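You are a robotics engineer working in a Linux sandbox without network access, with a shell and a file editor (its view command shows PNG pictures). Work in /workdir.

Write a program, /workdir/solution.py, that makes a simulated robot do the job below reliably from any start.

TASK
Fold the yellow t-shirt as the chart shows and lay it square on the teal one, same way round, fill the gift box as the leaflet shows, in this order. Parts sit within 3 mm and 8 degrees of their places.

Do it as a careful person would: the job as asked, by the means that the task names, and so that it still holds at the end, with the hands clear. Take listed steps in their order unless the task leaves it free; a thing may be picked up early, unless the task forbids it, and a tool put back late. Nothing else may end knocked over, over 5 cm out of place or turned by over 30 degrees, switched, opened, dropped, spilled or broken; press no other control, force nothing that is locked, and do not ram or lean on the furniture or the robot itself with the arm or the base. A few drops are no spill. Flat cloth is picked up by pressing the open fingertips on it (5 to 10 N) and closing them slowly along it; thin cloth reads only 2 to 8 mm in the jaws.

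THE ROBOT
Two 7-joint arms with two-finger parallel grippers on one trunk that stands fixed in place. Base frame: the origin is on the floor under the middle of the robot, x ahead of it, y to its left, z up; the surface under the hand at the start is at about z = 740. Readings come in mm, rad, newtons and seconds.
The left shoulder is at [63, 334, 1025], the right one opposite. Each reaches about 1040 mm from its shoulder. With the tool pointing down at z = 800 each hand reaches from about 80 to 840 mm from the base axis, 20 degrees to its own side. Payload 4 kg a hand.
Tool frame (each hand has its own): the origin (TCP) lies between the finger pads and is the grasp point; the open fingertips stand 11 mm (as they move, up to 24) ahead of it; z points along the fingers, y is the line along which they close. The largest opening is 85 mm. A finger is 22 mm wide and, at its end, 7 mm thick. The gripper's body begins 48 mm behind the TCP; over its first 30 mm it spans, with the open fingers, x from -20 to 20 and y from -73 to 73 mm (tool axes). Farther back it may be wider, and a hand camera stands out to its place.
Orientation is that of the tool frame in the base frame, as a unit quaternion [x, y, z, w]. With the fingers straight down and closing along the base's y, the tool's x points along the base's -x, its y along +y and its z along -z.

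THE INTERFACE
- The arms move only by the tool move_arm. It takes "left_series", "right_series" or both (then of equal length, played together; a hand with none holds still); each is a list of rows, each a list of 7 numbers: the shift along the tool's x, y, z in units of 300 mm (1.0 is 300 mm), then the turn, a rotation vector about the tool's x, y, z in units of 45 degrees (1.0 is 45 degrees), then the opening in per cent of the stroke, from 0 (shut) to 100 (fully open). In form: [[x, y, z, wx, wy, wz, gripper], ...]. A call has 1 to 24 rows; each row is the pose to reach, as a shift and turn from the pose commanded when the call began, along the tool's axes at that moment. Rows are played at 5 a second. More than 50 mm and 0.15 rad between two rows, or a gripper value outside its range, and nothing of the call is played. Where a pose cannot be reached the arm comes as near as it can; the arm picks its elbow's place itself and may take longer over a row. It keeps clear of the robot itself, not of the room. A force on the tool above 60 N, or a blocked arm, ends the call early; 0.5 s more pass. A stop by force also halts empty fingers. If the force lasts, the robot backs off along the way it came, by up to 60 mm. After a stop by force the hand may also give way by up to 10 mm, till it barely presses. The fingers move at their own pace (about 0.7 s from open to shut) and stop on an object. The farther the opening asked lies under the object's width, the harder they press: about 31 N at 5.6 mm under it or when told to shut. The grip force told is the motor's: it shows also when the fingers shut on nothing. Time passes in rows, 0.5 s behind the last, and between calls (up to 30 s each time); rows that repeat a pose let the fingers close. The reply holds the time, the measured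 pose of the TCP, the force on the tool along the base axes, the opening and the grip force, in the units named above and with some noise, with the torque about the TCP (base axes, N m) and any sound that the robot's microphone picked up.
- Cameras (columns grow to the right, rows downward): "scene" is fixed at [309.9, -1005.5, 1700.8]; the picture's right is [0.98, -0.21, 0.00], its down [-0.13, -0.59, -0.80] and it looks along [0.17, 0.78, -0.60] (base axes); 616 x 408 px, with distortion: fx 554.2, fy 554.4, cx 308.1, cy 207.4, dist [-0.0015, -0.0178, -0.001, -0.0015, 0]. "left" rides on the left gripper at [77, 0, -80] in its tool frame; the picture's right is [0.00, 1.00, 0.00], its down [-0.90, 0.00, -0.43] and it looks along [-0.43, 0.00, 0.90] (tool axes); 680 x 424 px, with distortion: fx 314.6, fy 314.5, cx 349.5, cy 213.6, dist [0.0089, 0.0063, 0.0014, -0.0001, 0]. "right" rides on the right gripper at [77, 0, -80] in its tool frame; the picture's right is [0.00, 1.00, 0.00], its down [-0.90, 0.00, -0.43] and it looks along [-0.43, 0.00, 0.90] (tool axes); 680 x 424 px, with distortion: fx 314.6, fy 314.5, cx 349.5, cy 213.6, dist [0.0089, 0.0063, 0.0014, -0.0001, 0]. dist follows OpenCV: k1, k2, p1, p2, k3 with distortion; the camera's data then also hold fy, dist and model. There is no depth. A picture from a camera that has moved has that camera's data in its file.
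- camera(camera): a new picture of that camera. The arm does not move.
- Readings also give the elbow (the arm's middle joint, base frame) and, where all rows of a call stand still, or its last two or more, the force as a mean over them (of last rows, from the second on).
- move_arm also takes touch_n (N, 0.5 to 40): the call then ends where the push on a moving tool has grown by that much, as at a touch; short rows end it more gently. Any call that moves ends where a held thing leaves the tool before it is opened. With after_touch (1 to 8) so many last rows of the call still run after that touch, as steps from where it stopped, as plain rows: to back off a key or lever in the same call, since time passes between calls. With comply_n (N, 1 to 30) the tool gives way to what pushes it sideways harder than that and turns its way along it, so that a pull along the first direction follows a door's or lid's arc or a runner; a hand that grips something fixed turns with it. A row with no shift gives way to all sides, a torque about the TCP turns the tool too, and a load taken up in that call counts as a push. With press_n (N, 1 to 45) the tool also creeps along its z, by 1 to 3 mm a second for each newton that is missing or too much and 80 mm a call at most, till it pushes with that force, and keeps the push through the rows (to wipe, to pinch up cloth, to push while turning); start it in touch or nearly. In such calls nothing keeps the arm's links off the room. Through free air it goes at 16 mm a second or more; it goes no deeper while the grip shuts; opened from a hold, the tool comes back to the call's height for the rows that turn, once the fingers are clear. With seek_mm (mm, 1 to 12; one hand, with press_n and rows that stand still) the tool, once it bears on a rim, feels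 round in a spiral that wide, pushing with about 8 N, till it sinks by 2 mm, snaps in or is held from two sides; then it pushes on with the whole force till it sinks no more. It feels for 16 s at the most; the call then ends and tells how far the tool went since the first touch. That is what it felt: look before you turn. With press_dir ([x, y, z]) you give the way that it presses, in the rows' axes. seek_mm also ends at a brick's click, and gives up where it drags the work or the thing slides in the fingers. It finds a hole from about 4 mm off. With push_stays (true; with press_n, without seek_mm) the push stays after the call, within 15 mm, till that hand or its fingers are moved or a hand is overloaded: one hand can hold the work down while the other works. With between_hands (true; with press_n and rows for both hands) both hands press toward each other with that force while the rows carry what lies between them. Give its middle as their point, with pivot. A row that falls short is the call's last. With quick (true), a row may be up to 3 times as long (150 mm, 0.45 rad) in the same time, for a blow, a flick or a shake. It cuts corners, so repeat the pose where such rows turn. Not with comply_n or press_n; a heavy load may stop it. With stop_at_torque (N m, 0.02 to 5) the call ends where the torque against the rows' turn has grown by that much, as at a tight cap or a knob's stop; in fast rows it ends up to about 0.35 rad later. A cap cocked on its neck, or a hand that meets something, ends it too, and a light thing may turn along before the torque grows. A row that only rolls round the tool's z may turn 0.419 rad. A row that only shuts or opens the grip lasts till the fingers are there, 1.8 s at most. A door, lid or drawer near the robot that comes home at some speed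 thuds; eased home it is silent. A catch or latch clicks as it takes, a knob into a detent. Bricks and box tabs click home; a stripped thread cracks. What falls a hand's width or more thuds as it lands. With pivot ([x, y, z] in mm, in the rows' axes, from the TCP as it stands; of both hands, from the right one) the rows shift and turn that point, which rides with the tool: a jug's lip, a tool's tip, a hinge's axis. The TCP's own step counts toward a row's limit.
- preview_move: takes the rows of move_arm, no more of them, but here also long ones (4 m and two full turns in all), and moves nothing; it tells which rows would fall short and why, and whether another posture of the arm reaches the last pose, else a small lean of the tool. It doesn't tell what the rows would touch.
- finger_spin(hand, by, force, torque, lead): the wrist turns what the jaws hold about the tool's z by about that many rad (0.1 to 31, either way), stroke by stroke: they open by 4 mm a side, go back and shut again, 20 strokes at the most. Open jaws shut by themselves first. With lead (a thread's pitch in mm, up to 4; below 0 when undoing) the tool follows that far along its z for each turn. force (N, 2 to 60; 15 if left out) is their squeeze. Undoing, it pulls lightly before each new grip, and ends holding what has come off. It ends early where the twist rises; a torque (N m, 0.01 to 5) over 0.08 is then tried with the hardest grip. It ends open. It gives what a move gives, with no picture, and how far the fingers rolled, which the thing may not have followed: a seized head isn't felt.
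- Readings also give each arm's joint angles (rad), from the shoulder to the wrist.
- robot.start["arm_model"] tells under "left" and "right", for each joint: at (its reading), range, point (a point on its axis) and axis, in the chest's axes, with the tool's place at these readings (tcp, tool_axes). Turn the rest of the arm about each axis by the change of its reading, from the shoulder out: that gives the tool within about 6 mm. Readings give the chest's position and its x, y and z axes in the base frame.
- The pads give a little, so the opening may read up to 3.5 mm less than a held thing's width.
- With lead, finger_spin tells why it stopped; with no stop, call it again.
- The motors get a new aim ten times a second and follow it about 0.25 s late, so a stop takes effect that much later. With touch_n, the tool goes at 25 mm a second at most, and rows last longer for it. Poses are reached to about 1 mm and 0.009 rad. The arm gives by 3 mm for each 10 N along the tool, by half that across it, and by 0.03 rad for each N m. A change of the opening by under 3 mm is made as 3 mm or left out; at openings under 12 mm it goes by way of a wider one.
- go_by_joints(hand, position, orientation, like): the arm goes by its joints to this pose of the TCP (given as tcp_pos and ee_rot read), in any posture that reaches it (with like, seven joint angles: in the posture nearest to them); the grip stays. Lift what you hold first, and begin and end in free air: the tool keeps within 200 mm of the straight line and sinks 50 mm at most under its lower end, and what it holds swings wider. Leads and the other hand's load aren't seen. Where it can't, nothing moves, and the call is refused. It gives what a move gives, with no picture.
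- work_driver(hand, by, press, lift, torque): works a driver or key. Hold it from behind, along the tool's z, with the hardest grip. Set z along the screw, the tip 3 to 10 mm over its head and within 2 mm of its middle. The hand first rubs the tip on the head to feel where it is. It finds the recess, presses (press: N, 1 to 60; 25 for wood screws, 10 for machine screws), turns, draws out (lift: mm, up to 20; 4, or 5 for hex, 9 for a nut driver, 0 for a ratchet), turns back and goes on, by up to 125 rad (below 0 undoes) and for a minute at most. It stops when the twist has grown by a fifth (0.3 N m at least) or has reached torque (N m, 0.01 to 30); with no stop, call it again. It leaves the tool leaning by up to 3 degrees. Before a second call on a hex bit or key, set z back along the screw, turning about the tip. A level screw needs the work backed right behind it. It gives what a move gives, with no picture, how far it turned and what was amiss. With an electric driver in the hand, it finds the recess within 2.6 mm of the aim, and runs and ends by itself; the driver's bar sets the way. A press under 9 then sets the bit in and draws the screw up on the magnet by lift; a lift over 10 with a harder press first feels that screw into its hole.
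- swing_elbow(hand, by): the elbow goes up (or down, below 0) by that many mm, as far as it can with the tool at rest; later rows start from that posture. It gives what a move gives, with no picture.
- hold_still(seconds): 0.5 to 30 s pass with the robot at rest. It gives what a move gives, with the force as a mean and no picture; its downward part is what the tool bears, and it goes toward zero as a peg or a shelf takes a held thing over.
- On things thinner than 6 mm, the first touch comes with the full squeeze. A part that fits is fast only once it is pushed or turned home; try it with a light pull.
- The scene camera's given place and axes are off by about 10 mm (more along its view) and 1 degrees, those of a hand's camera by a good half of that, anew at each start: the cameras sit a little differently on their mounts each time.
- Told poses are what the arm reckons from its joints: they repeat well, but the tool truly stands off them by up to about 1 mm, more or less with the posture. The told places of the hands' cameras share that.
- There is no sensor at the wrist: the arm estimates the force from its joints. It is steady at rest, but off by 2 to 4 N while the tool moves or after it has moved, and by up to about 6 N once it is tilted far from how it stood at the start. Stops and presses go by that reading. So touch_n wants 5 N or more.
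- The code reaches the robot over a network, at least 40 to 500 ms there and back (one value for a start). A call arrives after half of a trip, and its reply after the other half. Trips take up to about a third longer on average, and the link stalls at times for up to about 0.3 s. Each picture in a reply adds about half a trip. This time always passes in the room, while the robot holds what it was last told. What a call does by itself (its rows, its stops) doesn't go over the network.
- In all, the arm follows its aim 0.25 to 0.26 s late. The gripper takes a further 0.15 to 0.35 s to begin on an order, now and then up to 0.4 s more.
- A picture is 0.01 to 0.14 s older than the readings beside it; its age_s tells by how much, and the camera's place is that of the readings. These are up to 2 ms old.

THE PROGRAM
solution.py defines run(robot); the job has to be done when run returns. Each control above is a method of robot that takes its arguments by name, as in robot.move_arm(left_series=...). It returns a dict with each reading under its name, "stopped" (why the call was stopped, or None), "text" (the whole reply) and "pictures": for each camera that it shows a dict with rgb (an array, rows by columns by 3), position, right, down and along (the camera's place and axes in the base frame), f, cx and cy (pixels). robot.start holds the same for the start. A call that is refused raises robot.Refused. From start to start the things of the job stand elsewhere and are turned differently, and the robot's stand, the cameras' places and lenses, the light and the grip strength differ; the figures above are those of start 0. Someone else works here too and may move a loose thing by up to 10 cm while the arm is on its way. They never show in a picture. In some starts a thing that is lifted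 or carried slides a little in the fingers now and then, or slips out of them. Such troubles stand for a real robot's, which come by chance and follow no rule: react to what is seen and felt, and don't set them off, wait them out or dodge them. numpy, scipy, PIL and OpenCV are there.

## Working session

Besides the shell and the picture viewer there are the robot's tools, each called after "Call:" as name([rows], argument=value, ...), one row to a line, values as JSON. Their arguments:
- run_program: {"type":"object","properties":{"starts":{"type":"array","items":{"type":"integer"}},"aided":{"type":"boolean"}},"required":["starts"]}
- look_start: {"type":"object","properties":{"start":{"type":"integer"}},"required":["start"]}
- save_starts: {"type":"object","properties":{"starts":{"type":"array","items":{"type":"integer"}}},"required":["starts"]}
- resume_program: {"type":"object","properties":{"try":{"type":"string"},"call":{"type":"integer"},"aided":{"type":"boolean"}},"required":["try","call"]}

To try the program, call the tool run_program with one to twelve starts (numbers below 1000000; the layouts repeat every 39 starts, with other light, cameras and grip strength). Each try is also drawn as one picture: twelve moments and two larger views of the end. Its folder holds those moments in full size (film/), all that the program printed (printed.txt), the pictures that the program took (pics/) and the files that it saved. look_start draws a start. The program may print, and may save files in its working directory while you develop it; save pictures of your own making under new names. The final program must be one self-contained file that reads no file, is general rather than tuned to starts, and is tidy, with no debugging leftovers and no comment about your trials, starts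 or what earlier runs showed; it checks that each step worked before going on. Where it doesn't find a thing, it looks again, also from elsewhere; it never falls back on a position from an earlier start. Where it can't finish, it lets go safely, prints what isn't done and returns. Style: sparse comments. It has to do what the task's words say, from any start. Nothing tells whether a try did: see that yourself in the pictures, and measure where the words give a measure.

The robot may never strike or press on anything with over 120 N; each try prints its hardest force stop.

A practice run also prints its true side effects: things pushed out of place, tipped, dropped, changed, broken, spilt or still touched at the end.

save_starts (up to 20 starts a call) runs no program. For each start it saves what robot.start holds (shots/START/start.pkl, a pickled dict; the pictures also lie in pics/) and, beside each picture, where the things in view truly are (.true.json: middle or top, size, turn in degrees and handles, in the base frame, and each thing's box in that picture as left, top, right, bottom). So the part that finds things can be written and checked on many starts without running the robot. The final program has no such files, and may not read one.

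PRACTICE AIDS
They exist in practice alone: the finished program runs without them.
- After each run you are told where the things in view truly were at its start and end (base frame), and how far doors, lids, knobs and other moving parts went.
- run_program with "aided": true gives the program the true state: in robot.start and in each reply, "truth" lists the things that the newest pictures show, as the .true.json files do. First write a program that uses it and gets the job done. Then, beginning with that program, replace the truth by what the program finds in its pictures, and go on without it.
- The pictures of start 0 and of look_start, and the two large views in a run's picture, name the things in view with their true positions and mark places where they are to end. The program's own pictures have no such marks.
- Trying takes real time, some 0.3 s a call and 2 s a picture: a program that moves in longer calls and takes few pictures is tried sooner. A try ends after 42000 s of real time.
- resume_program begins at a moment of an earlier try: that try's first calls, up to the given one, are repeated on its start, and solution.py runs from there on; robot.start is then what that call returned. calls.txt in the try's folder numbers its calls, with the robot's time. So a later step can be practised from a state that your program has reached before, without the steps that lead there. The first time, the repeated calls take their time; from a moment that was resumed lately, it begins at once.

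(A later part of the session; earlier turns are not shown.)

```bash
cd /workdir; mkdir -p tools view; cat > tools/mont.py <<'E'
import sys, cv2, numpy as np
def mont(ims, cols, out, labels=None, scale=1.0):
    ims=[cv2.imread(i) if isinstance(i,str) else i for i in ims]
    if scale!=1: ims=[cv2.resize(i,None,fx=scale,fy=scale,interpolation=cv2.INTER_AREA if scale<1 else cv2.INTER_CUBIC) for i in ims]
    h=max(i.shape[0] for i in ims); w=max(i.shape[1] for i in ims)
    rows=(len(ims)+cols-1)//cols
    M=np.zeros((rows*h,cols*w,3),np.uint8)
    for k,i in enumerate(ims):
        if i.ndim==2: i=cv2.cvtColor(i,cv2.COLOR_GRAY2BGR)
        r,c=divmod(k,cols); M[r*h:r*h+i.shape[0],c*w:c*w+i.shape[1]]=i
        if labels: 
            cv2.putText(M,str(labels[k]),(c*w+4,r*h+18),0,0.6,(0,0,0),4);cv2.putText(M,str(labels[k]),(c*w+4,r*h+18),0,0.6,(255,255,255),1)
    cv2.imwrite(out,M)
if __name__=='__main__':
    import os
    mont(sys.argv[4:],int(sys.argv[2]),sys.argv[1],[os.path.basename(s) for s in sys.argv[4:]],float(sys.argv[3]))
E
python3 -c "
import sys; sys.path.insert(0,'tools')
from mont import mont
for k in range(4):
    ids=list(range(k*12,min(39,k*12+12)))
    mont([f'shots/{i}/pics/000_scene.png' for i in ids],3,f'view/scenes{k}.png',ids)
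"
python3 - <<'E'
import json,glob
for i in range(39):
    T={}
    for f in glob.glob(f'/workdir/shots/{i}/pics/*.true.json'):
        for t in json.load(open(f))['things']: T[t['name']]=t
    print(i)
    for n,t in T.items():
        print('   ',n,t['centre'],t.get('size'),t.get('yaw'),t.get('tilt'),t.get('lies_open',''),t.get('top_z',''))
E
```

```text
0
    yellow t-shirt [623.0, 363.0, 761.0] None None None 0.22 808.0
    small glasses case [489.0, 62.0, 759.0] [50.0, 125.0, 38.0] 80.0 0  
    strap tin [408.0, -231.0, 757.0] [40.0, 40.0, 34.0] 86.0 0  
    lens mist bottle [468.0, -32.0, 783.0] [28.0, 28.0, 86.0] -149.0 0  
    sun stick [384.0, -60.0, 771.0] [22.0, 22.0, 62.0] 2.0 0  
    wipes box [658.0, 183.0, 770.0] [42.0, 24.0, 60.0] -71.0 0  
    folded teal t-shirt [717.0, -75.0, 754.0] [189.0, 229.0, 21.0] -90.0 0  
    gift box [720.0, -130.0, 754.0] [332.0, 262.0, 28.0] -90.0 0  
1
    yellow t-shirt [675.0, 335.0, 761.0] None None None 0.23 808.0
    small glasses case [664.0, 143.0, 759.0] [50.0, 125.0, 38.0] 55.0 0  
    strap tin [478.0, -210.0, 757.0] [40.0, 40.0, 34.0] 52.0 0  
    lens mist bottle [482.0, -24.0, 783.0] [28.0, 28.0, 86.0] -142.0 0  
    sun stick [414.0, -4.0, 771.0] [22.0, 22.0, 62.0] 82.0 0  
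    wipes box [557.0, 91.0, 770.0] [42.0, 24.0, 60.0] -56.0 0  
    gift box [670.0, -130.0, 754.0] [332.0, 262.0, 28.0] -90.0 0  
    folded teal t-shirt [667.0, -75.0, 754.0] [189.0, 229.0, 21.0] -90.0 0  
    blue cloth [616.0, -392.0, 762.0] None None None 0.2 800.0
    gift box leaflet [901.0, -120.0, 873.0] [420.0, 193.0, 265.0] -90.0 0  
2
    yellow t-shirt [731.0, 236.0, 761.0] None None None 0.23 808.0
    small glasses case [494.0, -164.0, 759.0] [50.0, 125.0, 38.0] -18.0 0  
    strap tin [552.0, 64.0, 757.0] [40.0, 40.0, 34.0] -144.0 0  
    lens mist bottle [430.0, -275.0, 783.0] [28.0, 28.0, 86.0] 72.0 0  
    sun stick [549.0, -311.0, 771.0] [22.0, 22.0, 62.0] -114.0 0  
    wipes box [662.0, 58.0, 770.0] [42.0, 24.0, 60.0] 83.0 0  
    blue cloth [716.0, -442.0, 762.0] None None None 0.2 800.0
    gift box [770.0, -180.0, 754.0] [332.0, 262.0, 28.0] -90.0 0  
    folded teal t-shirt [767.0, -125.0, 754.0] [189.0, 229.0, 21.0] -90.0 0  
3
    yellow t-shirt [701.0, 305.0, 761.0] None None None 0.22 808.0
    small glasses case [446.0, -35.0, 759.0] [50.0, 125.0, 38.0] -37.0 0  
    strap tin [527.0, -340.0, 757.0] [40.0, 40.0, 34.0] 36.0 0  
    lens mist bottle [551.0, -203.0, 783.0] [28.0, 28.0, 86.0] -74.0 0  
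    sun stick [494.0, -407.0, 771.0] [22.0, 22.0, 62.0] -70.0 0  
    wipes box [689.0, 61.0, 770.0] [42.0, 24.0, 60.0] -51.0 0  
    blue cloth [666.0, -492.0, 762.0] None None None 0.2 800.0
    gift box [720.0, -230.0, 754.0] [332.0, 262.0, 28.0] -90.0 0  
4
    yellow t-shirt [681.0, 395.0, 761.0] None None None 0.22 808.0
    small glasses case [520.0, 160.0, 759.0] [50.0, 125.0, 38.0] -14.0 0  
    strap tin [481.0, -353.0, 757.0] [40.0, 40.0, 34.0] 14.0 0  
    lens mist bottle [381.0, -183.0, 783.0] [28.0, 28.0, 86.0] 155.0 0  
    sun stick [514.0, -136.0, 771.0] [22.0, 22.0, 62.0] 111.0 0  
    wipes box [524.0, -195.0, 770.0] [42.0, 24.0, 60.0] 111.0 0  
    gift box [720.0, -130.0, 754.0] [332.0, 262.0, 28.0] -90.0 0  
    blue cloth [666.0, -392.0, 762.0] None None None 0.2 800.0
    folded teal t-shirt [717.0, -75.0, 754.0] [189.0, 229.0, 21.0] -90.0 0  
5
    yellow t-shirt [790.0, 206.0, 761.0] None None None 0.22 808.0
    small glasses case [537.0, -241.0, 759.0] [50.0, 125.0, 38.0] 75.0 0  
    strap tin [562.0, -63.0, 757.0] [40.0, 40.0, 34.0] -29.0 0  
    lens mist bottle [569.0, -376.0, 783.0] [28.0, 28.0, 86.0] -76.0 0  
    sun stick [598.0, -150.0, 771.0] [22.0, 22.0, 62.0] 143.0 0  
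    wipes box [636.0, 7.0, 770.0] [42.0, 24.0, 60.0] -13.0 0  
    gift box [770.0, -280.0, 754.0] [332.0, 262.0, 28.0] -90.0 0  
    folded teal t-shirt [767.0, -225.0, 754.0] [189.0, 229.0, 21.0] -90.0 0  
6
    yellow t-shirt [632.0, 272.0, 761.0] None None None 0.23 808.0
    small glasses case [492.0, 129.0, 759.0] [50.0, 125.0, 38.0] 25.0 0  
    strap tin [515.0, -291.0, 757.0] [40.0, 40.0, 34.0] 128.0 0  
    lens mist bottle [477.0, -120.0, 783.0] [28.0, 28.0, 86.0] 106.0 0  
    sun stick [674.0, 0.0, 771.0] [22.0, 22.0, 62.0] -134.0 0  
    wipes box [491.0, -26.0, 770.0] [42.0, 24.0, 60.0] 130.0 0  
    folded teal t-shirt [717.0, -175.0, 754.0] [189.0, 229.0, 21.0] -90.0 0  
    gift box [720.0, -230.0, 754.0] [332.0, 262.0, 28.0] -90.0 0  
    blue cloth [666.0, -492.0, 762.0] None None None 0.2 800.0
7
    yellow t-shirt [612.0, 252.0, 761.0] None None None 0.23 808.0
    small glasses case [425.0, -112.0, 759.0] [50.0, 125.0, 38.0] -15.0 0  
    strap tin [613.0, 133.0, 757.0] [40.0, 40.0, 34.0] -111.0 0  
    lens mist bottle [364.0, -246.0, 783.0] [28.0, 28.0, 86.0] -5.0 0  
    sun stick [289.0, -299.0, 771.0] [22.0, 22.0, 62.0] 6.0 0  
    wipes box [425.0, 60.0, 770.0] [42.0, 24.0, 60.0] -47.0 0  
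    gift box [670.0, -180.0, 754.0] [332.0, 262.0, 28.0] -90.0 0  
    blue cloth [616.0, -442.0, 762.0] None None None 0.2 800.0
    folded teal t-shirt [667.0, -125.0, 754.0] [189.0, 229.0, 21.0] -90.0 0  
8
    yellow t-shirt [754.0, 327.0, 761.0] None None None 0.23 808.0
    small glasses case [542.0, -31.0, 759.0] [50.0, 125.0, 38.0] 0.0 0  
    strap tin [572.0, 94.0, 757.0] [40.0, 40.0, 34.0] 132.0 0  
    lens mist bottle [469.0, -181.0, 783.0] [28.0, 28.0, 86.0] -117.0 0  
    sun stick [552.0, -165.0, 771.0] [22.0, 22.0, 62.0] -98.0 0  
    wipes box [443.0, -10.0, 770.0] [42.0, 24.0, 60.0] 173.0 0  
    gift box [720.0, -130.0, 754.0] [332.0, 262.0, 28.0] -90.0 0  
    folded teal t-shirt [717.0, -75.0, 754.0] [189.0, 229.0, 21.0] -90.0 0  
    blue cloth [666.0, -392.0, 762.0] None None None 0.2 800.0
9
    yellow t-shirt [613.0, 354.0, 761.0] None None None 0.23 808.0
    small glasses case [530.0, -59.0, 759.0] [50.0, 125.0, 38.0] 7.0 0  
    strap tin [443.0, -146.0, 757.0] [40.0, 40.0, 34.0] 14.0 0  
    lens mist bottle [339.0, -89.0, 783.0] [28.0, 28.0, 86.0] -43.0 0  
    sun stick [676.0, 151.0, 771.0] [22.0, 22.0, 62.0] -54.0 0  
    wipes box [500.0, 85.0, 770.0] [42.0, 24.0, 60.0] 8.0 0  
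    blue cloth [666.0, -342.0, 762.0] None None None 0.2 800.0
    gift box [720.0, -80.0, 754.0] [332.0, 262.0, 28.0] -90.0 0  
    folded teal t-shirt [717.0, -25.0, 754.0] [189.0, 229.0, 21.0] -90.0 0  
10
    yellow t-shirt [632.0, 412.0, 761.0] None None None 0.23 808.0
    small glasses case [470.0, 75.0, 759.0] [50.0, 125.0, 38.0] 51.0 0  
    strap tin [523.0, -144.0, 757.0] [40.0, 40.0, 34.0] 76.0 0  
    lens mist bottle [499.0, -277.0, 783.0] [28.0, 28.0, 86.0] 179.0 0  
    sun stick [456.0, -207.0, 771.0] [22.0, 22.0, 62.0] 92.0 0  
    wipes box [636.0, 191.0, 770.0] [42.0, 24.0, 60.0] 70.0 0  
    gift box [720.0, -80.0, 754.0] [332.0, 262.0, 28.0] -90.0 0  
    folded teal t-shirt [717.0, -25.0, 754.0] [189.0, 229.0, 21.0] -90.0 0  
    blue cloth [666.0, -342.0, 762.0] None None None 0.2 800.0
11
    yellow t-shirt [642.0, 255.0, 761.0] None None None 0.23 808.0
    small glasses case [336.0, 40.0, 759.0] [50.0, 125.0, 38.0] -170.0 0  
    strap tin [564.0, 59.0, 757.0] [40.0, 40.0, 34.0] -154.0 0  
    lens mist bottle [376.0, -225.0, 783.0] [28.0, 28.0, 86.0] -38.0 0  
    sun stick [489.0, -375.0, 771.0] [22.0, 22.0, 62.0] -119.0 0  
    wipes box [494.0, -5.0, 770.0] [42.0, 24.0, 60.0] 90.0 0  
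    blue cloth [616.0, -442.0, 762.0] None None None 0.2 800.0
    gift box [670.0, -180.0, 754.0] [332.0, 262.0, 28.0] -90.0 0  
    folded teal t-shirt [667.0, -125.0, 754.0] [189.0, 229.0, 21.0] -90.0 0  
12
    yellow t-shirt [606.0, 87.0, 761.0] None None None 0.23 808.0
    small glasses case [484.0, -270.0, 759.0] [50.0, 125.0, 38.0] 5.0 0  
    strap tin [635.0, -130.0, 757.0] [40.0, 40.0, 34.0] -144.0 0  
    lens mist bottle [350.0, -355.0, 783.0] [28.0, 28.0, 86.0] -93.0 0  
    sun stick [426.0, -165.0, 771.0] [22.0, 22.0, 62.0] -84.0 0  
    wipes box [465.0, -416.0, 770.0] [42.0, 24.0, 60.0] 37.0 0  
    folded teal t-shirt [667.0, -325.0, 754.0] [189.0, 229.0, 21.0] -90.0 0  
    gift box [670.0, -380.0, 754.0] [332.0, 262.0, 28.0] -90.0 0  
13
    yellow t-shirt [808.0, 262.0, 761.0] None None None 0.23 808.0
    small glasses case [509.0, -186.0, 759.0] [50.0, 125.0, 38.0] 12.0 0  
    strap tin [453.0, 62.0, 757.0] [40.0, 40.0, 34.0] -31.0 0  
    lens mist bottle [522.0, -293.0, 783.0] [28.0, 28.0, 86.0] 173.0 0  
    sun stick [498.0, -342.0, 771.0] [22.0, 22.0, 62.0] -150.0 0  
    wipes box [643.0, 62.0, 770.0] [42.0, 24.0, 60.0] 138.0 0  
    gift box [770.0, -180.0, 754.0] [332.0, 262.0, 28.0] -90.0 0  
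    folded teal t-shirt [767.0, -125.0, 754.0] [189.0, 229.0, 21.0] -90.0 0  
    blue cloth [716.0, -442.0, 762.0] None None None 0.2 800.0
14
    yellow t-shirt [708.0, 425.0, 761.0] None None None 0.23 808.0
    small glasses case [420.0, -8.0, 759.0] [50.0, 125.0, 38.0] 94.0 0  
    strap tin [420.0, -189.0, 757.0] [40.0, 40.0, 34.0] -175.0 0  
    lens mist bottle [517.0, -170.0, 783.0] [28.0, 28.0, 86.0] -118.0 0  
    sun stick [432.0, -122.0, 771.0] [22.0, 22.0, 62.0] 3.0 0  
    wipes box [488.0, 141.0, 770.0] [42.0, 24.0, 60.0] -170.0 0  
    blue cloth [666.0, -342.0, 762.0] None None None 0.2 800.0
    gift box [720.0, -80.0, 754.0] [332.0, 262.0, 28.0] -90.0 0  
    folded teal t-shirt [717.0, -25.0, 754.0] [189.0, 229.0, 21.0] -90.0 0  
15
    yellow t-shirt [596.0, 487.0, 761.0] None None None 0.23 808.0
    small glasses case [424.0, 112.0, 759.0] [50.0, 125.0, 38.0] 122.0 0  
    strap tin [324.0, -43.0, 757.0] [40.0, 40.0, 34.0] 92.0 0  
    lens mist bottle [471.0, -180.0, 783.0] [28.0, 28.0, 86.0] -168.0 0  
    sun stick [480.0, -92.0, 771.0] [22.0, 22.0, 62.0] -97.0 0  
    wipes box [490.0, 307.0, 770.0] [42.0, 24.0, 60.0] 41.0 0  
    gift box [670.0, -30.0, 754.0] [332.0, 262.0, 28.0] -90.0 0  
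    folded teal t-shirt [667.0, 25.0, 754.0] [189.0, 229.0, 21.0] -90.0 0  
    blue cloth [616.0, -292.0, 762.0] None None None 0.2 800.0
16
    yellow t-shirt [570.0, 333.0, 761.0] None None None 0.22 808.0
    small glasses case [481.0, 63.0, 759.0] [50.0, 125.0, 38.0] -2.0 0  
    strap tin [380.0, -28.0, 757.0] [40.0, 40.0, 34.0] -139.0 0  
    lens mist bottle [497.0, -281.0, 783.0] [28.0, 28.0, 86.0] 100.0 0  
    sun stick [430.0, -297.0, 771.0] [22.0, 22.0, 62.0] -106.0 0  
    wipes box [439.0, -121.0, 770.0] [42.0, 24.0, 60.0] -151.0 0  
    folded teal t-shirt [667.0, -25.0, 754.0] [189.0, 229.0, 21.0] -90.0 0  
    blue cloth [616.0, -342.0, 762.0] None None None 0.2 800.0
    gift box [670.0, -80.0, 754.0] [332.0, 262.0, 28.0] -90.0 0  
17
    yellow t-shirt [670.0, 432.0, 761.0] None None None 0.22 808.0
    small glasses case [422.0, -51.0, 759.0] [50.0, 125.0, 38.0] 120.0 0  
    strap tin [499.0, -333.0, 757.0] [40.0, 40.0, 34.0] -8.0 0  
    lens mist bottle [471.0, -200.0, 783.0] [28.0, 28.0, 86.0] -4.0 0  
    sun stick [355.0, -210.0, 771.0] [22.0, 22.0, 62.0] -76.0 0  
    wipes box [551.0, 162.0, 770.0] [42.0, 24.0, 60.0] 112.0 0  
    blue cloth [616.0, -342.0, 762.0] None None None 0.2 800.0
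    gift box [670.0, -80.0, 754.0] [332.0, 262.0, 28.0] -90.0 0  
    folded teal t-shirt [667.0, -25.0, 754.0] [189.0, 229.0, 21.0] -90.0 0  
18
    yellow t-shirt [620.0, 340.0, 761.0] None None None 0.23 808.0
    small glasses case [438.0, -64.0, 759.0] [50.0, 125.0, 38.0] -129.0 0  
    strap tin [480.0, -278.0, 757.0] [40.0, 40.0, 34.0] -38.0 0  
    lens mist bottle [509.0, -350.0, 783.0] [28.0, 28.0, 86.0] -159.0 0  
    sun stick [419.0, -164.0, 771.0] [22.0, 22.0, 62.0] -171.0 0  
    wipes box [584.0, 159.0, 770.0] [42.0, 24.0, 60.0] -92.0 0  
    blue cloth [666.0, -392.0, 762.0] None None None 0.2 800.0
    gift box [720.0, -130.0, 754.0] [332.0, 262.0, 28.0] -90.0 0  
    folded teal t-shirt [717.0, -75.0, 754.0] [189.0, 229.0, 21.0] -90.0 0  
19
    yellow t-shirt [595.0, 312.0, 761.0] None None None 0.23 808.0
    small glasses case [408.0, -113.0, 759.0] [50.0, 125.0, 38.0] -2.0 0  
    strap tin [334.0, -164.0, 757.0] [40.0, 40.0, 34.0] -147.0 0  
    lens mist bottle [479.0, -352.0, 783.0] [28.0, 28.0, 86.0] -122.0 0  
    sun stick [369.0, -301.0, 771.0] [22.0, 22.0, 62.0] -170.0 0  
    wipes box [477.0, 102.0, 770.0] [42.0, 24.0, 60.0] 132.0 0  
    blue cloth [616.0, -442.0, 762.0] None None None 0.2 800.0
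    gift box [670.0, -180.0, 754.0] [332.0, 262.0, 28.0] -90.0 0  
    folded teal t-shirt [667.0, -125.0, 754.0] [189.0, 229.0, 21.0] -90.0 0  
20
    yellow t-shirt [736.0, 308.0, 761.0] None None None 0.22 808.0
    small glasses case [449.0, 86.0, 759.0] [50.0, 125.0, 38.0] 48.0 0  
    strap tin [531.0, -96.0, 757.0] [40.0, 40.0, 34.0] 176.0 0  
    lens mist bottle [395.0, -192.0, 783.0] [28.0, 28.0, 86.0] -172.0 0  
    sun stick [423.0, -260.0, 771.0] [22.0, 22.0, 62.0] 139.0 0  
    wipes box [679.0, 139.0, 770.0] [42.0, 24.0, 60.0] -66.0 0  
    folded teal t-shirt [717.0, -125.0, 754.0] [189.0, 229.0, 21.0] -90.0 0  
    gift box [720.0, -180.0, 754.0] [332.0, 262.0, 28.0] -90.0 0  
21
    yellow t-shirt [587.0, 306.0, 761.0] None None None 0.22 808.0
    small glasses case [356.0, -42.0, 759.0] [50.0, 125.0, 38.0] 140.0 0  
    strap tin [431.0, -241.0, 757.0] [40.0, 40.0, 34.0] 163.0 0  
    lens mist bottle [364.0, -307.0, 783.0] [28.0, 28.0, 86.0] 71.0 0  
    sun stick [476.0, -313.0, 771.0] [22.0, 22.0, 62.0] -82.0 0  
    wipes box [510.0, 90.0, 770.0] [42.0, 24.0, 60.0] 83.0 0  
    blue cloth [616.0, -392.0, 762.0] None None None 0.2 800.0
    gift box [670.0, -130.0, 754.0] [332.0, 262.0, 28.0] -90.0 0  
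    folded teal t-shirt [667.0, -75.0, 754.0] [189.0, 229.0, 21.0] -90.0 0  
22
    yellow t-shirt [707.0, 314.0, 761.0] None None None 0.23 808.0
    small glasses case [448.0, 25.0, 759.0] [50.0, 125.0, 38.0] 70.0 0  
    strap tin [426.0, -122.0, 757.0] [40.0, 40.0, 34.0] -6.0 0  
    lens mist bottle [525.0, -220.0, 783.0] [28.0, 28.0, 86.0] 161.0 0  
    sun stick [372.0, -343.0, 771.0] [22.0, 22.0, 62.0] 103.0 0  
    wipes box [592.0, 113.0, 770.0] [42.0, 24.0, 60.0] -37.0 0  
23
    yellow t-shirt [669.0, 393.0, 761.0] None None None 0.23 808.0
    small glasses case [502.0, -89.0, 759.0] [50.0, 125.0, 38.0] 27.0 0  
    strap tin [489.0, 77.0, 757.0] [40.0, 40.0, 34.0] 13.0 0  
    lens mist bottle [565.0, -292.0, 783.0] [28.0, 28.0, 86.0] -86.0 0  
    sun stick [480.0, -221.0, 771.0] [22.0, 22.0, 62.0] 31.0 0  
    wipes box [758.0, 152.0, 770.0] [42.0, 24.0, 60.0] -126.0 0  
    blue cloth [716.0, -342.0, 762.0] None None None 0.2 800.0
    gift box [770.0, -80.0, 754.0] [332.0, 262.0, 28.0] -90.0 0  
    folded teal t-shirt [767.0, -25.0, 754.0] [189.0, 229.0, 21.0] -90.0 0  
24
    yellow t-shirt [782.0, 255.0, 761.0] None None None 0.23 808.0
    small glasses case [546.0, -77.0, 759.0] [50.0, 125.0, 38.0] -160.0 0  
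    strap tin [542.0, -239.0, 757.0] [40.0, 40.0, 34.0] -157.0 0  
    lens mist bottle [462.0, -237.0, 783.0] [28.0, 28.0, 86.0] -5.0 0  
    sun stick [593.0, -393.0, 771.0] [22.0, 22.0, 62.0] -119.0 0  
    wipes box [589.0, 152.0, 770.0] [42.0, 24.0, 60.0] 118.0 0  
25
    yellow t-shirt [724.0, 265.0, 761.0] None None None 0.23 808.0
    small glasses case [413.0, -37.0, 759.0] [50.0, 125.0, 38.0] -40.0 0  
    strap tin [513.0, -250.0, 757.0] [40.0, 40.0, 34.0] -79.0 0  
    lens mist bottle [548.0, -415.0, 783.0] [28.0, 28.0, 86.0] -48.0 0  
    sun stick [541.0, -192.0, 771.0] [22.0, 22.0, 62.0] 50.0 0  
    wipes box [515.0, -137.0, 770.0] [42.0, 24.0, 60.0] 117.0 0  
    blue cloth [666.0, -492.0, 762.0] None None None 0.2 800.0
    folded teal t-shirt [717.0, -175.0, 754.0] [189.0, 229.0, 21.0] -90.0 0  
    gift box [720.0, -230.0, 754.0] [332.0, 262.0, 28.0] -90.0 0  
26
    yellow t-shirt [593.0, 250.0, 761.0] None None None 0.23 808.0
    small glasses case [474.0, 4.0, 759.0] [50.0, 125.0, 38.0] 9.0 0  
    strap tin [441.0, -217.0, 757.0] [40.0, 40.0, 34.0] 93.0 0  
    lens mist bottle [359.0, -90.0, 783.0] [28.0, 28.0, 86.0] 38.0 0  
    sun stick [458.0, -292.0, 771.0] [22.0, 22.0, 62.0] -107.0 0  
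    wipes box [365.0, 37.0, 770.0] [42.0, 24.0, 60.0] 138.0 0  
    folded teal t-shirt [667.0, -125.0, 754.0] [189.0, 229.0, 21.0] -90.0 0  
    gift box [670.0, -180.0, 754.0] [332.0, 262.0, 28.0] -90.0 0  
    blue cloth [616.0, -442.0, 762.0] None None None 0.2 800.0
27
    yellow t-shirt [682.0, 394.0, 761.0] None None None 0.23 808.0
    small glasses case [411.0, 13.0, 759.0] [50.0, 125.0, 38.0] 57.0 0  
    strap tin [508.0, -324.0, 757.0] [40.0, 40.0, 34.0] -7.0 0  
    lens mist bottle [404.0, -184.0, 783.0] [28.0, 28.0, 86.0] 178.0 0  
    sun stick [356.0, -178.0, 771.0] [22.0, 22.0, 62.0] 34.0 0  
    wipes box [546.0, 112.0, 770.0] [42.0, 24.0, 60.0] 179.0 0  
    blue cloth [666.0, -392.0, 762.0] None None None 0.2 800.0
    gift box [720.0, -130.0, 754.0] [332.0, 262.0, 28.0] -90.0 0  
    folded teal t-shirt [717.0, -75.0, 754.0] [189.0, 229.0, 21.0] -90.0 0  
28
    yellow t-shirt [715.0, 340.0, 761.0] None None None 0.23 808.0
    small glasses case [619.0, 98.0, 759.0] [50.0, 125.0, 38.0] -57.0 0  
    strap tin [563.0, -41.0, 757.0] [40.0, 40.0, 34.0] -168.0 0  
    lens mist bottle [585.0, -296.0, 783.0] [28.0, 28.0, 86.0] 39.0 0  
    sun stick [577.0, -170.0, 771.0] [22.0, 22.0, 62.0] 20.0 0  
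    wipes box [472.0, 90.0, 770.0] [42.0, 24.0, 60.0] -32.0 0  
29
    yellow t-shirt [695.0, 474.0, 761.0] None None None 0.22 808.0
    small glasses case [542.0, 71.0, 759.0] [50.0, 125.0, 38.0] 2.0 0  
    strap tin [495.0, -226.0, 757.0] [40.0, 40.0, 34.0] 71.0 0  
    lens mist bottle [533.0, -100.0, 783.0] [28.0, 28.0, 86.0] 115.0 0  
    sun stick [453.0, 13.0, 771.0] [22.0, 22.0, 62.0] -19.0 0  
    wipes box [535.0, 233.0, 770.0] [42.0, 24.0, 60.0] 14.0 0  
    gift box [720.0, -30.0, 754.0] [332.0, 262.0, 28.0] -90.0 0  
    folded teal t-shirt [717.0, 25.0, 754.0] [189.0, 229.0, 21.0] -90.0 0  
    blue cloth [666.0, -292.0, 762.0] None None None 0.2 800.0
30
    yellow t-shirt [692.0, 322.0, 761.0] None None None 0.23 808.0
    small glasses case [381.0, 96.0, 759.0] [50.0, 125.0, 38.0] 137.0 0  
    strap tin [486.0, -132.0, 757.0] [40.0, 40.0, 34.0] -66.0 0  
    lens mist bottle [477.0, -48.0, 783.0] [28.0, 28.0, 86.0] -97.0 0  
    sun stick [387.0, -292.0, 771.0] [22.0, 22.0, 62.0] -95.0 0  
    wipes box [484.0, 32.0, 770.0] [42.0, 24.0, 60.0] 97.0 0  
    gift box [670.0, -80.0, 754.0] [332.0, 262.0, 28.0] -90.0 0  
    folded teal t-shirt [667.0, -25.0, 754.0] [189.0, 229.0, 21.0] -90.0 0  
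    blue cloth [616.0, -342.0, 762.0] None None None 0.2 800.0
    gift box leaflet [901.0, -70.0, 873.0] [420.0, 193.0, 265.0] -90.0 0  
31
    yellow t-shirt [640.0, 325.0, 761.0] None None None 0.23 808.0
    small glasses case [374.0, 0.0, 759.0] [50.0, 125.0, 38.0] -169.0 0  
    strap tin [469.0, -21.0, 757.0] [40.0, 40.0, 34.0] 175.0 0  
    lens mist bottle [493.0, -280.0, 783.0] [28.0, 28.0, 86.0] 17.0 0  
    sun stick [531.0, -152.0, 771.0] [22.0, 22.0, 62.0] -82.0 0  
    wipes box [511.0, 50.0, 770.0] [42.0, 24.0, 60.0] 100.0 0  
    gift box [720.0, -130.0, 754.0] [332.0, 262.0, 28.0] -90.0 0  
    blue cloth [666.0, -392.0, 762.0] None None None 0.2 800.0
    folded teal t-shirt [717.0, -75.0, 754.0] [189.0, 229.0, 21.0] -90.0 0  
32
    yellow t-shirt [692.0, 400.0, 761.0] None None None 0.23 808.0
    small glasses case [375.0, 146.0, 759.0] [50.0, 125.0, 38.0] 171.0 0  
    strap tin [377.0, -209.0, 757.0] [40.0, 40.0, 34.0] 168.0 0  
    lens mist bottle [411.0, 23.0, 783.0] [28.0, 28.0, 86.0] -63.0 0  
    sun stick [468.0, -314.0, 771.0] [22.0, 22.0, 62.0] -119.0 0  
    wipes box [425.0, -115.0, 770.0] [42.0, 24.0, 60.0] -163.0 0  
    gift box [670.0, -80.0, 754.0] [332.0, 262.0, 28.0] -90.0 0  
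    blue cloth [616.0, -342.0, 762.0] None None None 0.2 800.0
    folded teal t-shirt [667.0, -25.0, 754.0] [189.0, 229.0, 21.0] -90.0 0  
33
    yellow t-shirt [593.0, 268.0, 761.0] None None None 0.22 808.0
    small glasses case [396.0, -134.0, 759.0] [50.0, 125.0, 38.0] 141.0 0  
    strap tin [361.0, -266.0, 757.0] [40.0, 40.0, 34.0] -3.0 0  
    lens mist bottle [459.0, -251.0, 783.0] [28.0, 28.0, 86.0] 17.0 0  
    sun stick [394.0, -317.0, 771.0] [22.0, 22.0, 62.0] -89.0 0  
    wipes box [590.0, 130.0, 770.0] [42.0, 24.0, 60.0] -164.0 0  
    blue cloth [616.0, -442.0, 762.0] None None None 0.2 800.0
    gift box [670.0, -180.0, 754.0] [332.0, 262.0, 28.0] -90.0 0  
    folded teal t-shirt [667.0, -125.0, 754.0] [189.0, 229.0, 21.0] -90.0 0  
34
    yellow t-shirt [762.0, 335.0, 761.0] None None None 0.23 808.0
    small glasses case [558.0, 91.0, 759.0] [50.0, 125.0, 38.0] 93.0 0  
    strap tin [588.0, -307.0, 757.0] [40.0, 40.0, 34.0] 15.0 0  
    lens mist bottle [538.0, -14.0, 783.0] [28.0, 28.0, 86.0] 35.0 0  
    sun stick [716.0, 52.0, 771.0] [22.0, 22.0, 62.0] -106.0 0  
    wipes box [443.0, -248.0, 770.0] [42.0, 24.0, 60.0] 7.0 0  
    gift box [770.0, -180.0, 754.0] [332.0, 262.0, 28.0] -90.0 0  
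    folded teal t-shirt [767.0, -125.0, 754.0] [189.0, 229.0, 21.0] -90.0 0  
    blue cloth [716.0, -442.0, 762.0] None None None 0.2 800.0
35
    yellow t-shirt [692.0, 185.0, 761.0] None None None 0.22 808.0
    small glasses case [432.0, -98.0, 759.0] [50.0, 125.0, 38.0] 173.0 0  
    strap tin [462.0, -217.0, 757.0] [40.0, 40.0, 34.0] 2.0 0  
    lens mist bottle [554.0, 11.0, 783.0] [28.0, 28.0, 86.0] 62.0 0  
    sun stick [402.0, -246.0, 771.0] [22.0, 22.0, 62.0] 160.0 0  
    wipes box [460.0, -315.0, 770.0] [42.0, 24.0, 60.0] -124.0 0  
    gift box [670.0, -280.0, 754.0] [332.0, 262.0, 28.0] -90.0 0  
    blue cloth [616.0, -542.0, 762.0] None None None 0.2 800.0
    folded teal t-shirt [667.0, -225.0, 754.0] [189.0, 229.0, 21.0] -90.0 0  
36
    yellow t-shirt [661.0, 242.0, 761.0] None None None 0.23 808.0
    small glasses case [481.0, -15.0, 759.0] [50.0, 125.0, 38.0] 172.0 0  
    strap tin [554.0, 79.0, 757.0] [40.0, 40.0, 34.0] -88.0 0  
    lens mist bottle [380.0, -145.0, 783.0] [28.0, 28.0, 86.0] -38.0 0  
    sun stick [426.0, -240.0, 771.0] [22.0, 22.0, 62.0] -49.0 0  
    wipes box [364.0, 49.0, 770.0] [42.0, 24.0, 60.0] -83.0 0  
    gift box [670.0, -180.0, 754.0] [332.0, 262.0, 28.0] -90.0 0  
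    folded teal t-shirt [667.0, -125.0, 754.0] [189.0, 229.0, 21.0] -90.0 0  
    blue cloth [616.0, -442.0, 762.0] None None None 0.2 800.0
    gift box leaflet [901.0, -170.0, 873.0] [420.0, 193.0, 265.0] -90.0 0  
37
    yellow t-shirt [708.0, 205.0, 761.0] None None None 0.23 808.0
    small glasses case [442.0, -67.0, 759.0] [50.0, 125.0, 38.0] -36.0 0  
    strap tin [316.0, -111.0, 757.0] [40.0, 40.0, 34.0] -20.0 0  
    lens mist bottle [573.0, -468.0, 783.0] [28.0, 28.0, 86.0] -99.0 0  
    sun stick [700.0, 28.0, 771.0] [22.0, 22.0, 62.0] -47.0 0  
    wipes box [480.0, 76.0, 770.0] [42.0, 24.0, 60.0] 73.0 0  
    gift box [720.0, -180.0, 754.0] [332.0, 262.0, 28.0] -90.0 0  
    blue cloth [666.0, -442.0, 762.0] None None None 0.2 800.0
    folded teal t-shirt [717.0, -125.0, 754.0] [189.0, 229.0, 21.0] -90.0 0  
38
    yellow t-shirt [621.0, 302.0, 761.0] None None None 0.23 808.0
    small glasses case [542.0, 56.0, 759.0] [50.0, 125.0, 38.0] -118.0 0  
    strap tin [416.0, 84.0, 757.0] [40.0, 40.0, 34.0] -35.0 0  
    lens mist bottle [409.0, -333.0, 783.0] [28.0, 28.0, 86.0] -76.0 0  
    sun stick [345.0, -271.0, 771.0] [22.0, 22.0, 62.0] -35.0 0  
    wipes box [437.0, -245.0, 770.0] [42.0, 24.0, 60.0] -16.0 0  
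    gift box [670.0, -230.0, 754.0] [332.0, 262.0, 28.0] -90.0 0  
    blue cloth [616.0, -492.0, 762.0] None None None 0.2 800.0
    folded teal t-shirt [667.0, -175.0, 754.0] [189.0, 229.0, 21.0] -90.0 0  
```

View /workdir/view/scenes0.png

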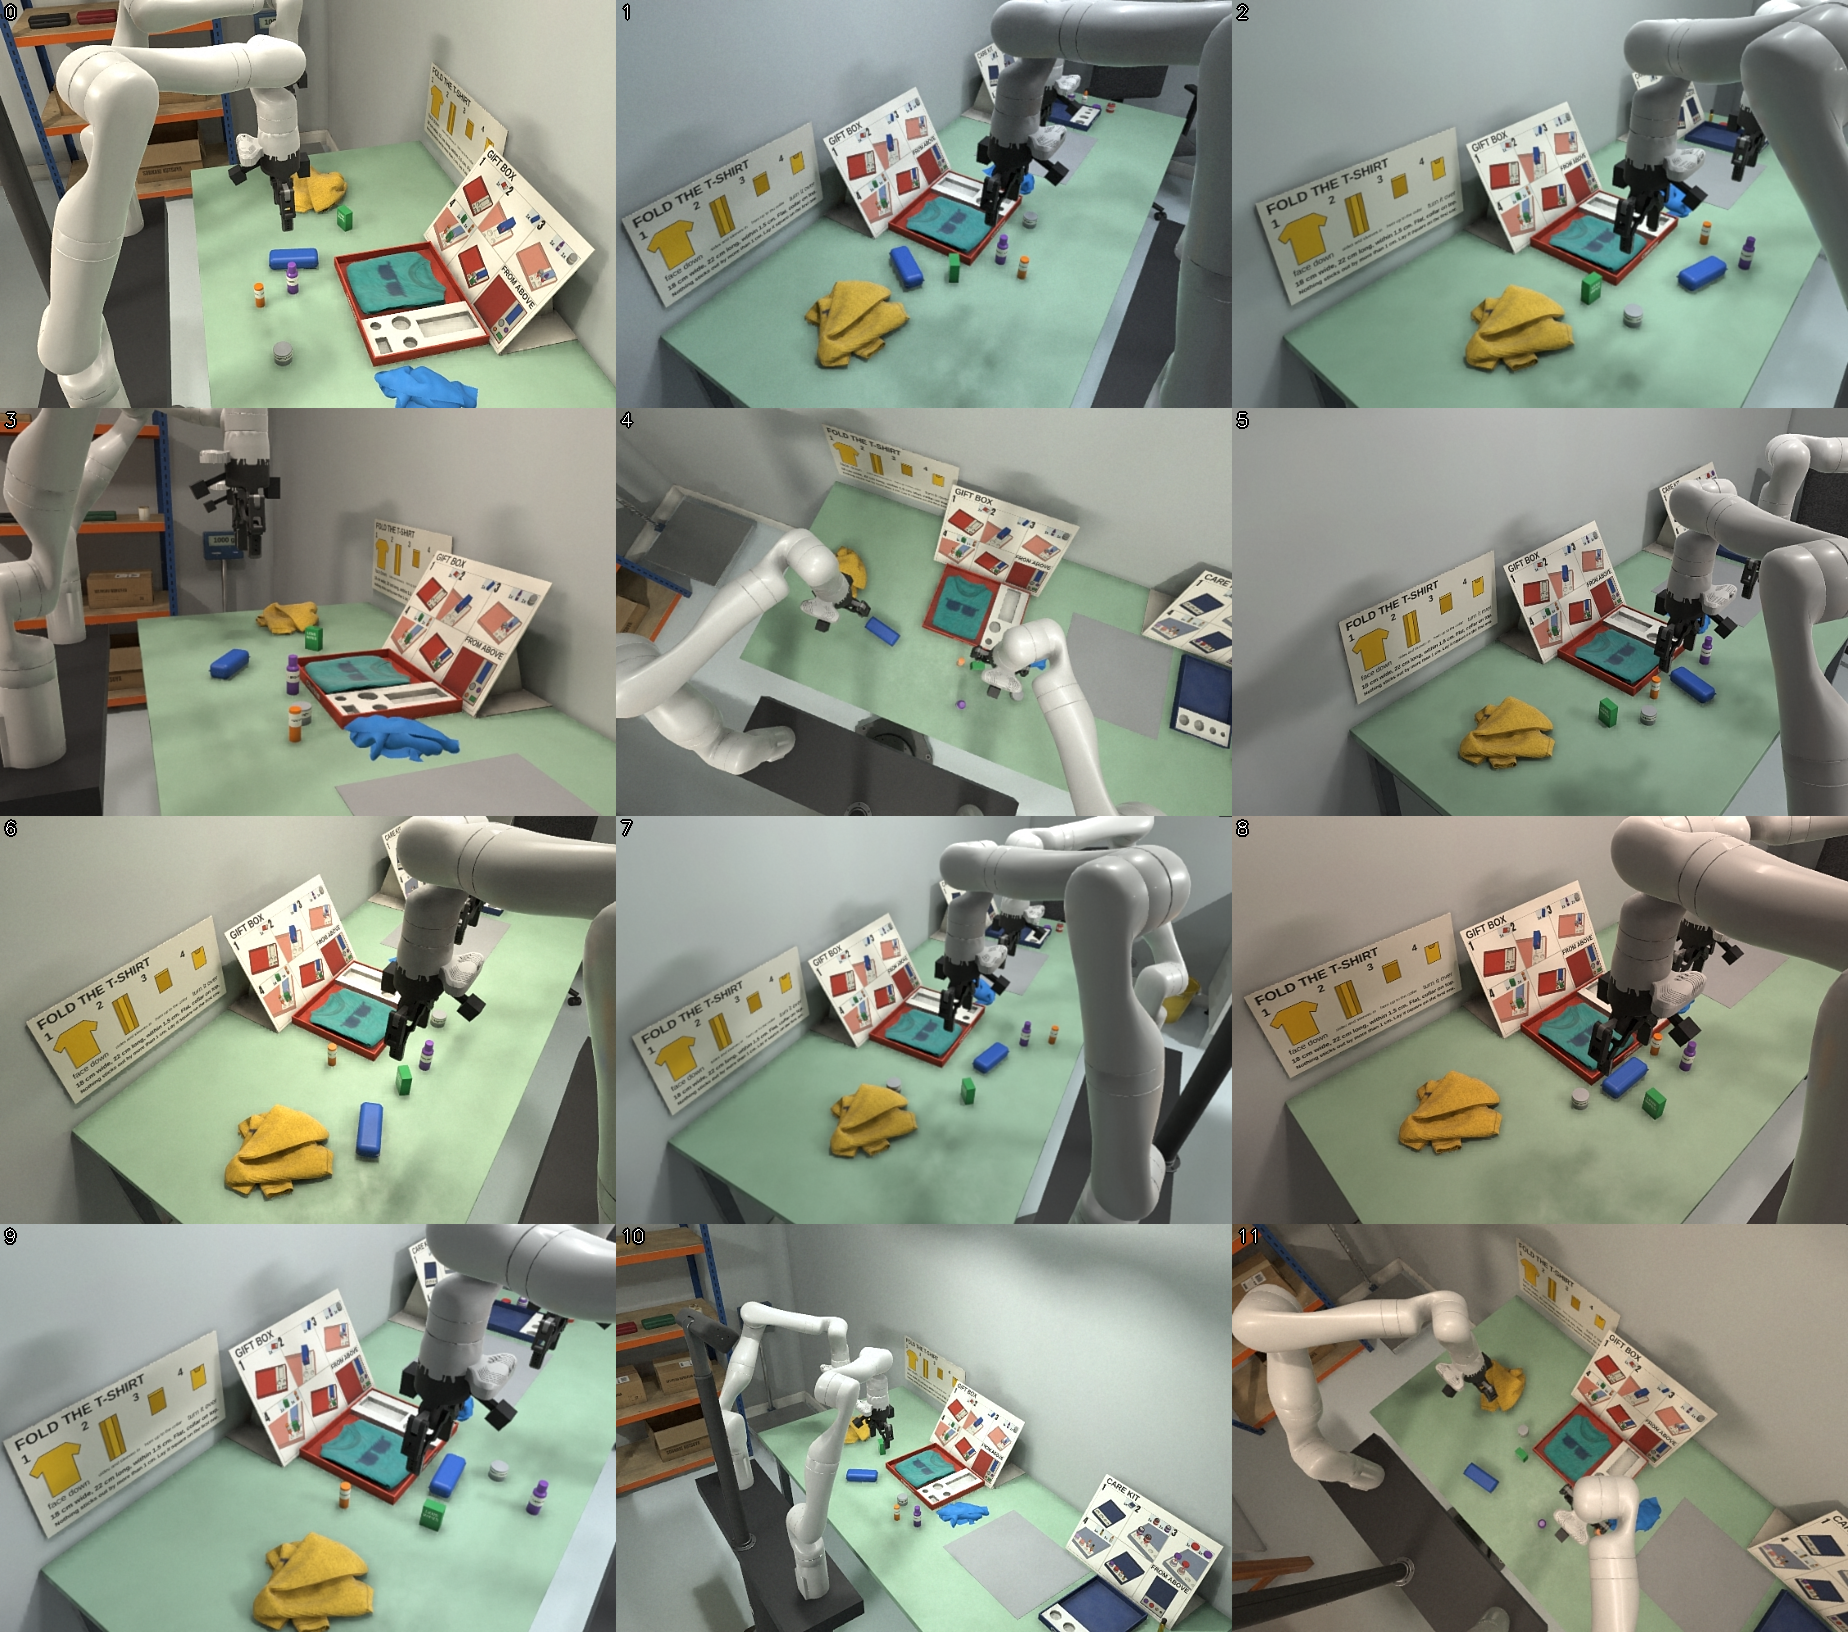

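```bash
cd /workdir; python3 - <<'E'
import json,glob,numpy as np,sys
sys.path.insert(0,'tools')
from mont import mont
for i in range(39):
    T={}
    for f in glob.glob(f'/workdir/shots/{i}/pics/*.true.json'):
        for t in json.load(open(f))['things']: T[t['name']]=t
    t=T['yellow t-shirt']
    oc=np.array(t['own_corners']+[t['neck']])
    c=oc[:,:2].mean(0)
    d=oc[2,:2]-oc[3,:2]; a=np.arctan2(d[1],d[0])
    R=np.array([[np.cos(a),np.sin(a)],[-np.sin(a),np.cos(a)]])
    print(i,c.round(),round(np.degrees(a)),((oc[:,:2]-c)@R.T).round().astype(int).tolist(),oc[:,2])
for k in range(4):
    ids=list(range(k*12,min(39,k*12+12)))
    mont([f'shots/{i}/pics/000_left.png' for i in ids],3,f'view/lefts{k}.png',ids,0.9)
E
```

```text
0 [610. 374.] -45 [[-5, -27], [8, -3], [70, -15], [-79, -15], [6, 61]] [751. 741. 741. 741. 743.]
1 [662. 345.] -44 [[-4, -27], [8, -3], [70, -15], [-80, -15], [6, 61]] [750. 741. 741. 741. 743.]
2 [721. 249.] -61 [[-5, -27], [8, -3], [70, -15], [-79, -15], [6, 61]] [750. 741. 741. 741. 743.]
3 [685. 312.] -30 [[-4, -27], [8, -3], [70, -15], [-79, -15], [5, 61]] [750. 741. 741. 741. 743.]
4 [668. 406.] -48 [[-4, -27], [8, -3], [70, -15], [-79, -15], [5, 61]] [750. 741. 741. 741. 743.]
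5 [783. 221.] -71 [[-5, -28], [8, -3], [70, -15], [-80, -15], [6, 60]] [750. 741. 741. 741. 743.]
6 [625. 287.] -72 [[-4, -28], [8, -2], [70, -15], [-79, -15], [6, 61]] [750. 741. 741. 741. 743.]
7 [602. 267.] -63 [[-5, -27], [8, -3], [70, -16], [-79, -16], [5, 61]] [751. 741. 741. 741. 743.]
8 [744. 340.] -60 [[-4, -27], [8, -3], [70, -15], [-80, -15], [6, 61]] [751. 741. 741. 741. 743.]
9 [606. 369.] -72 [[-4, -28], [8, -2], [70, -15], [-79, -15], [6, 61]] [750. 741. 741. 741. 743.]
10 [618. 422.] -43 [[-4, -27], [8, -3], [70, -15], [-80, -15], [5, 61]] [750. 741. 741. 741. 743.]
11 [635. 270.] -72 [[-4, -28], [8, -2], [70, -15], [-79, -15], [6, 61]] [751. 741. 741. 741. 743.]
12 [593.  98.] -47 [[-5, -27], [9, -3], [70, -15], [-80, -15], [6, 61]] [750. 741. 741. 741. 743.]
13 [795. 273.] -48 [[-4, -27], [8, -3], [70, -15], [-79, -15], [5, 61]] [750. 741. 741. 741. 743.]
14 [694. 435.] -39 [[-4, -27], [8, -3], [70, -15], [-80, -15], [6, 61]] [750. 741. 741. 741. 743.]
15 [590. 502.] -76 [[-4, -28], [8, -3], [70, -15], [-80, -15], [6, 60]] [750. 741. 741. 741. 743.]
16 [557. 344.] -48 [[-4, -27], [9, -3], [70, -15], [-80, -15], [6, 61]] [751. 741. 741. 741. 743.]
17 [663. 447.] -70 [[-5, -27], [8, -3], [70, -15], [-79, -15], [6, 61]] [750. 741. 741. 741. 743.]
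18 [611. 355.] -64 [[-4, -27], [8, -3], [70, -15], [-80, -15], [6, 61]] [751. 741. 741. 741. 743.]
19 [586. 327.] -66 [[-4, -27], [8, -3], [70, -15], [-79, -15], [5, 61]] [750. 741. 741. 741. 743.]
20 [721. 316.] -33 [[-4, -27], [8, -3], [70, -15], [-80, -15], [6, 61]] [750. 741. 741. 741. 743.]
21 [572. 314.] -33 [[-4, -27], [8, -3], [70, -15], [-80, -15], [6, 61]] [750. 741. 741. 741. 743.]
22 [694. 325.] -45 [[-5, -27], [8, -3], [70, -15], [-79, -15], [6, 61]] [751. 741. 741. 741. 743.]
23 [658. 406.] -58 [[-4, -27], [8, -3], [70, -15], [-79, -15], [6, 60]] [750. 741. 741. 741. 743.]
24 [767. 263.] -33 [[-4, -27], [8, -3], [70, -15], [-80, -15], [6, 61]] [750. 741. 741. 741. 743.]
25 [717. 280.] -69 [[-4, -27], [8, -3], [70, -16], [-80, -16], [6, 61]] [750. 741. 741. 741. 743.]
26 [581. 262.] -49 [[-4, -27], [8, -3], [70, -15], [-79, -15], [6, 61]] [750. 741. 741. 741. 743.]
27 [675. 409.] -71 [[-4, -27], [8, -3], [70, -15], [-80, -15], [6, 60]] [750. 741. 741. 741. 743.]
28 [700. 348.] -33 [[-4, -27], [8, -3], [70, -15], [-80, -15], [6, 61]] [750. 741. 741. 741. 743.]
29 [680. 482.] -38 [[-4, -28], [8, -3], [70, -15], [-79, -15], [5, 60]] [751. 741. 741. 741. 743.]
30 [683. 337.] -65 [[-4, -27], [8, -3], [70, -15], [-79, -15], [5, 61]] [751. 741. 741. 741. 743.]
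31 [631. 340.] -63 [[-4, -27], [8, -3], [70, -15], [-80, -15], [5, 61]] [750. 741. 741. 741. 743.]
32 [679. 411.] -46 [[-4, -28], [9, -3], [70, -15], [-80, -15], [6, 61]] [750. 741. 741. 741. 743.]
33 [584. 282.] -60 [[-4, -27], [8, -3], [70, -15], [-79, -15], [5, 61]] [750. 741. 741. 741. 743.]
34 [747. 343.] -38 [[-4, -28], [8, -3], [69, -15], [-80, -15], [6, 61]] [750. 741. 741. 741. 743.]
35 [681. 198.] -54 [[-4, -27], [8, -3], [70, -15], [-80, -15], [6, 61]] [750. 741. 741. 741. 743.]
36 [646. 249.] -31 [[-5, -27], [8, -3], [70, -16], [-80, -16], [6, 61]] [750. 741. 741. 741. 743.]
37 [694. 215.] -40 [[-4, -28], [8, -3], [70, -15], [-80, -15], [5, 61]] [750. 741. 741. 741. 743.]
38 [608. 313.] -46 [[-4, -27], [8, -3], [70, -15], [-79, -15], [6, 61]] [750. 741. 741. 741. 743.]
```

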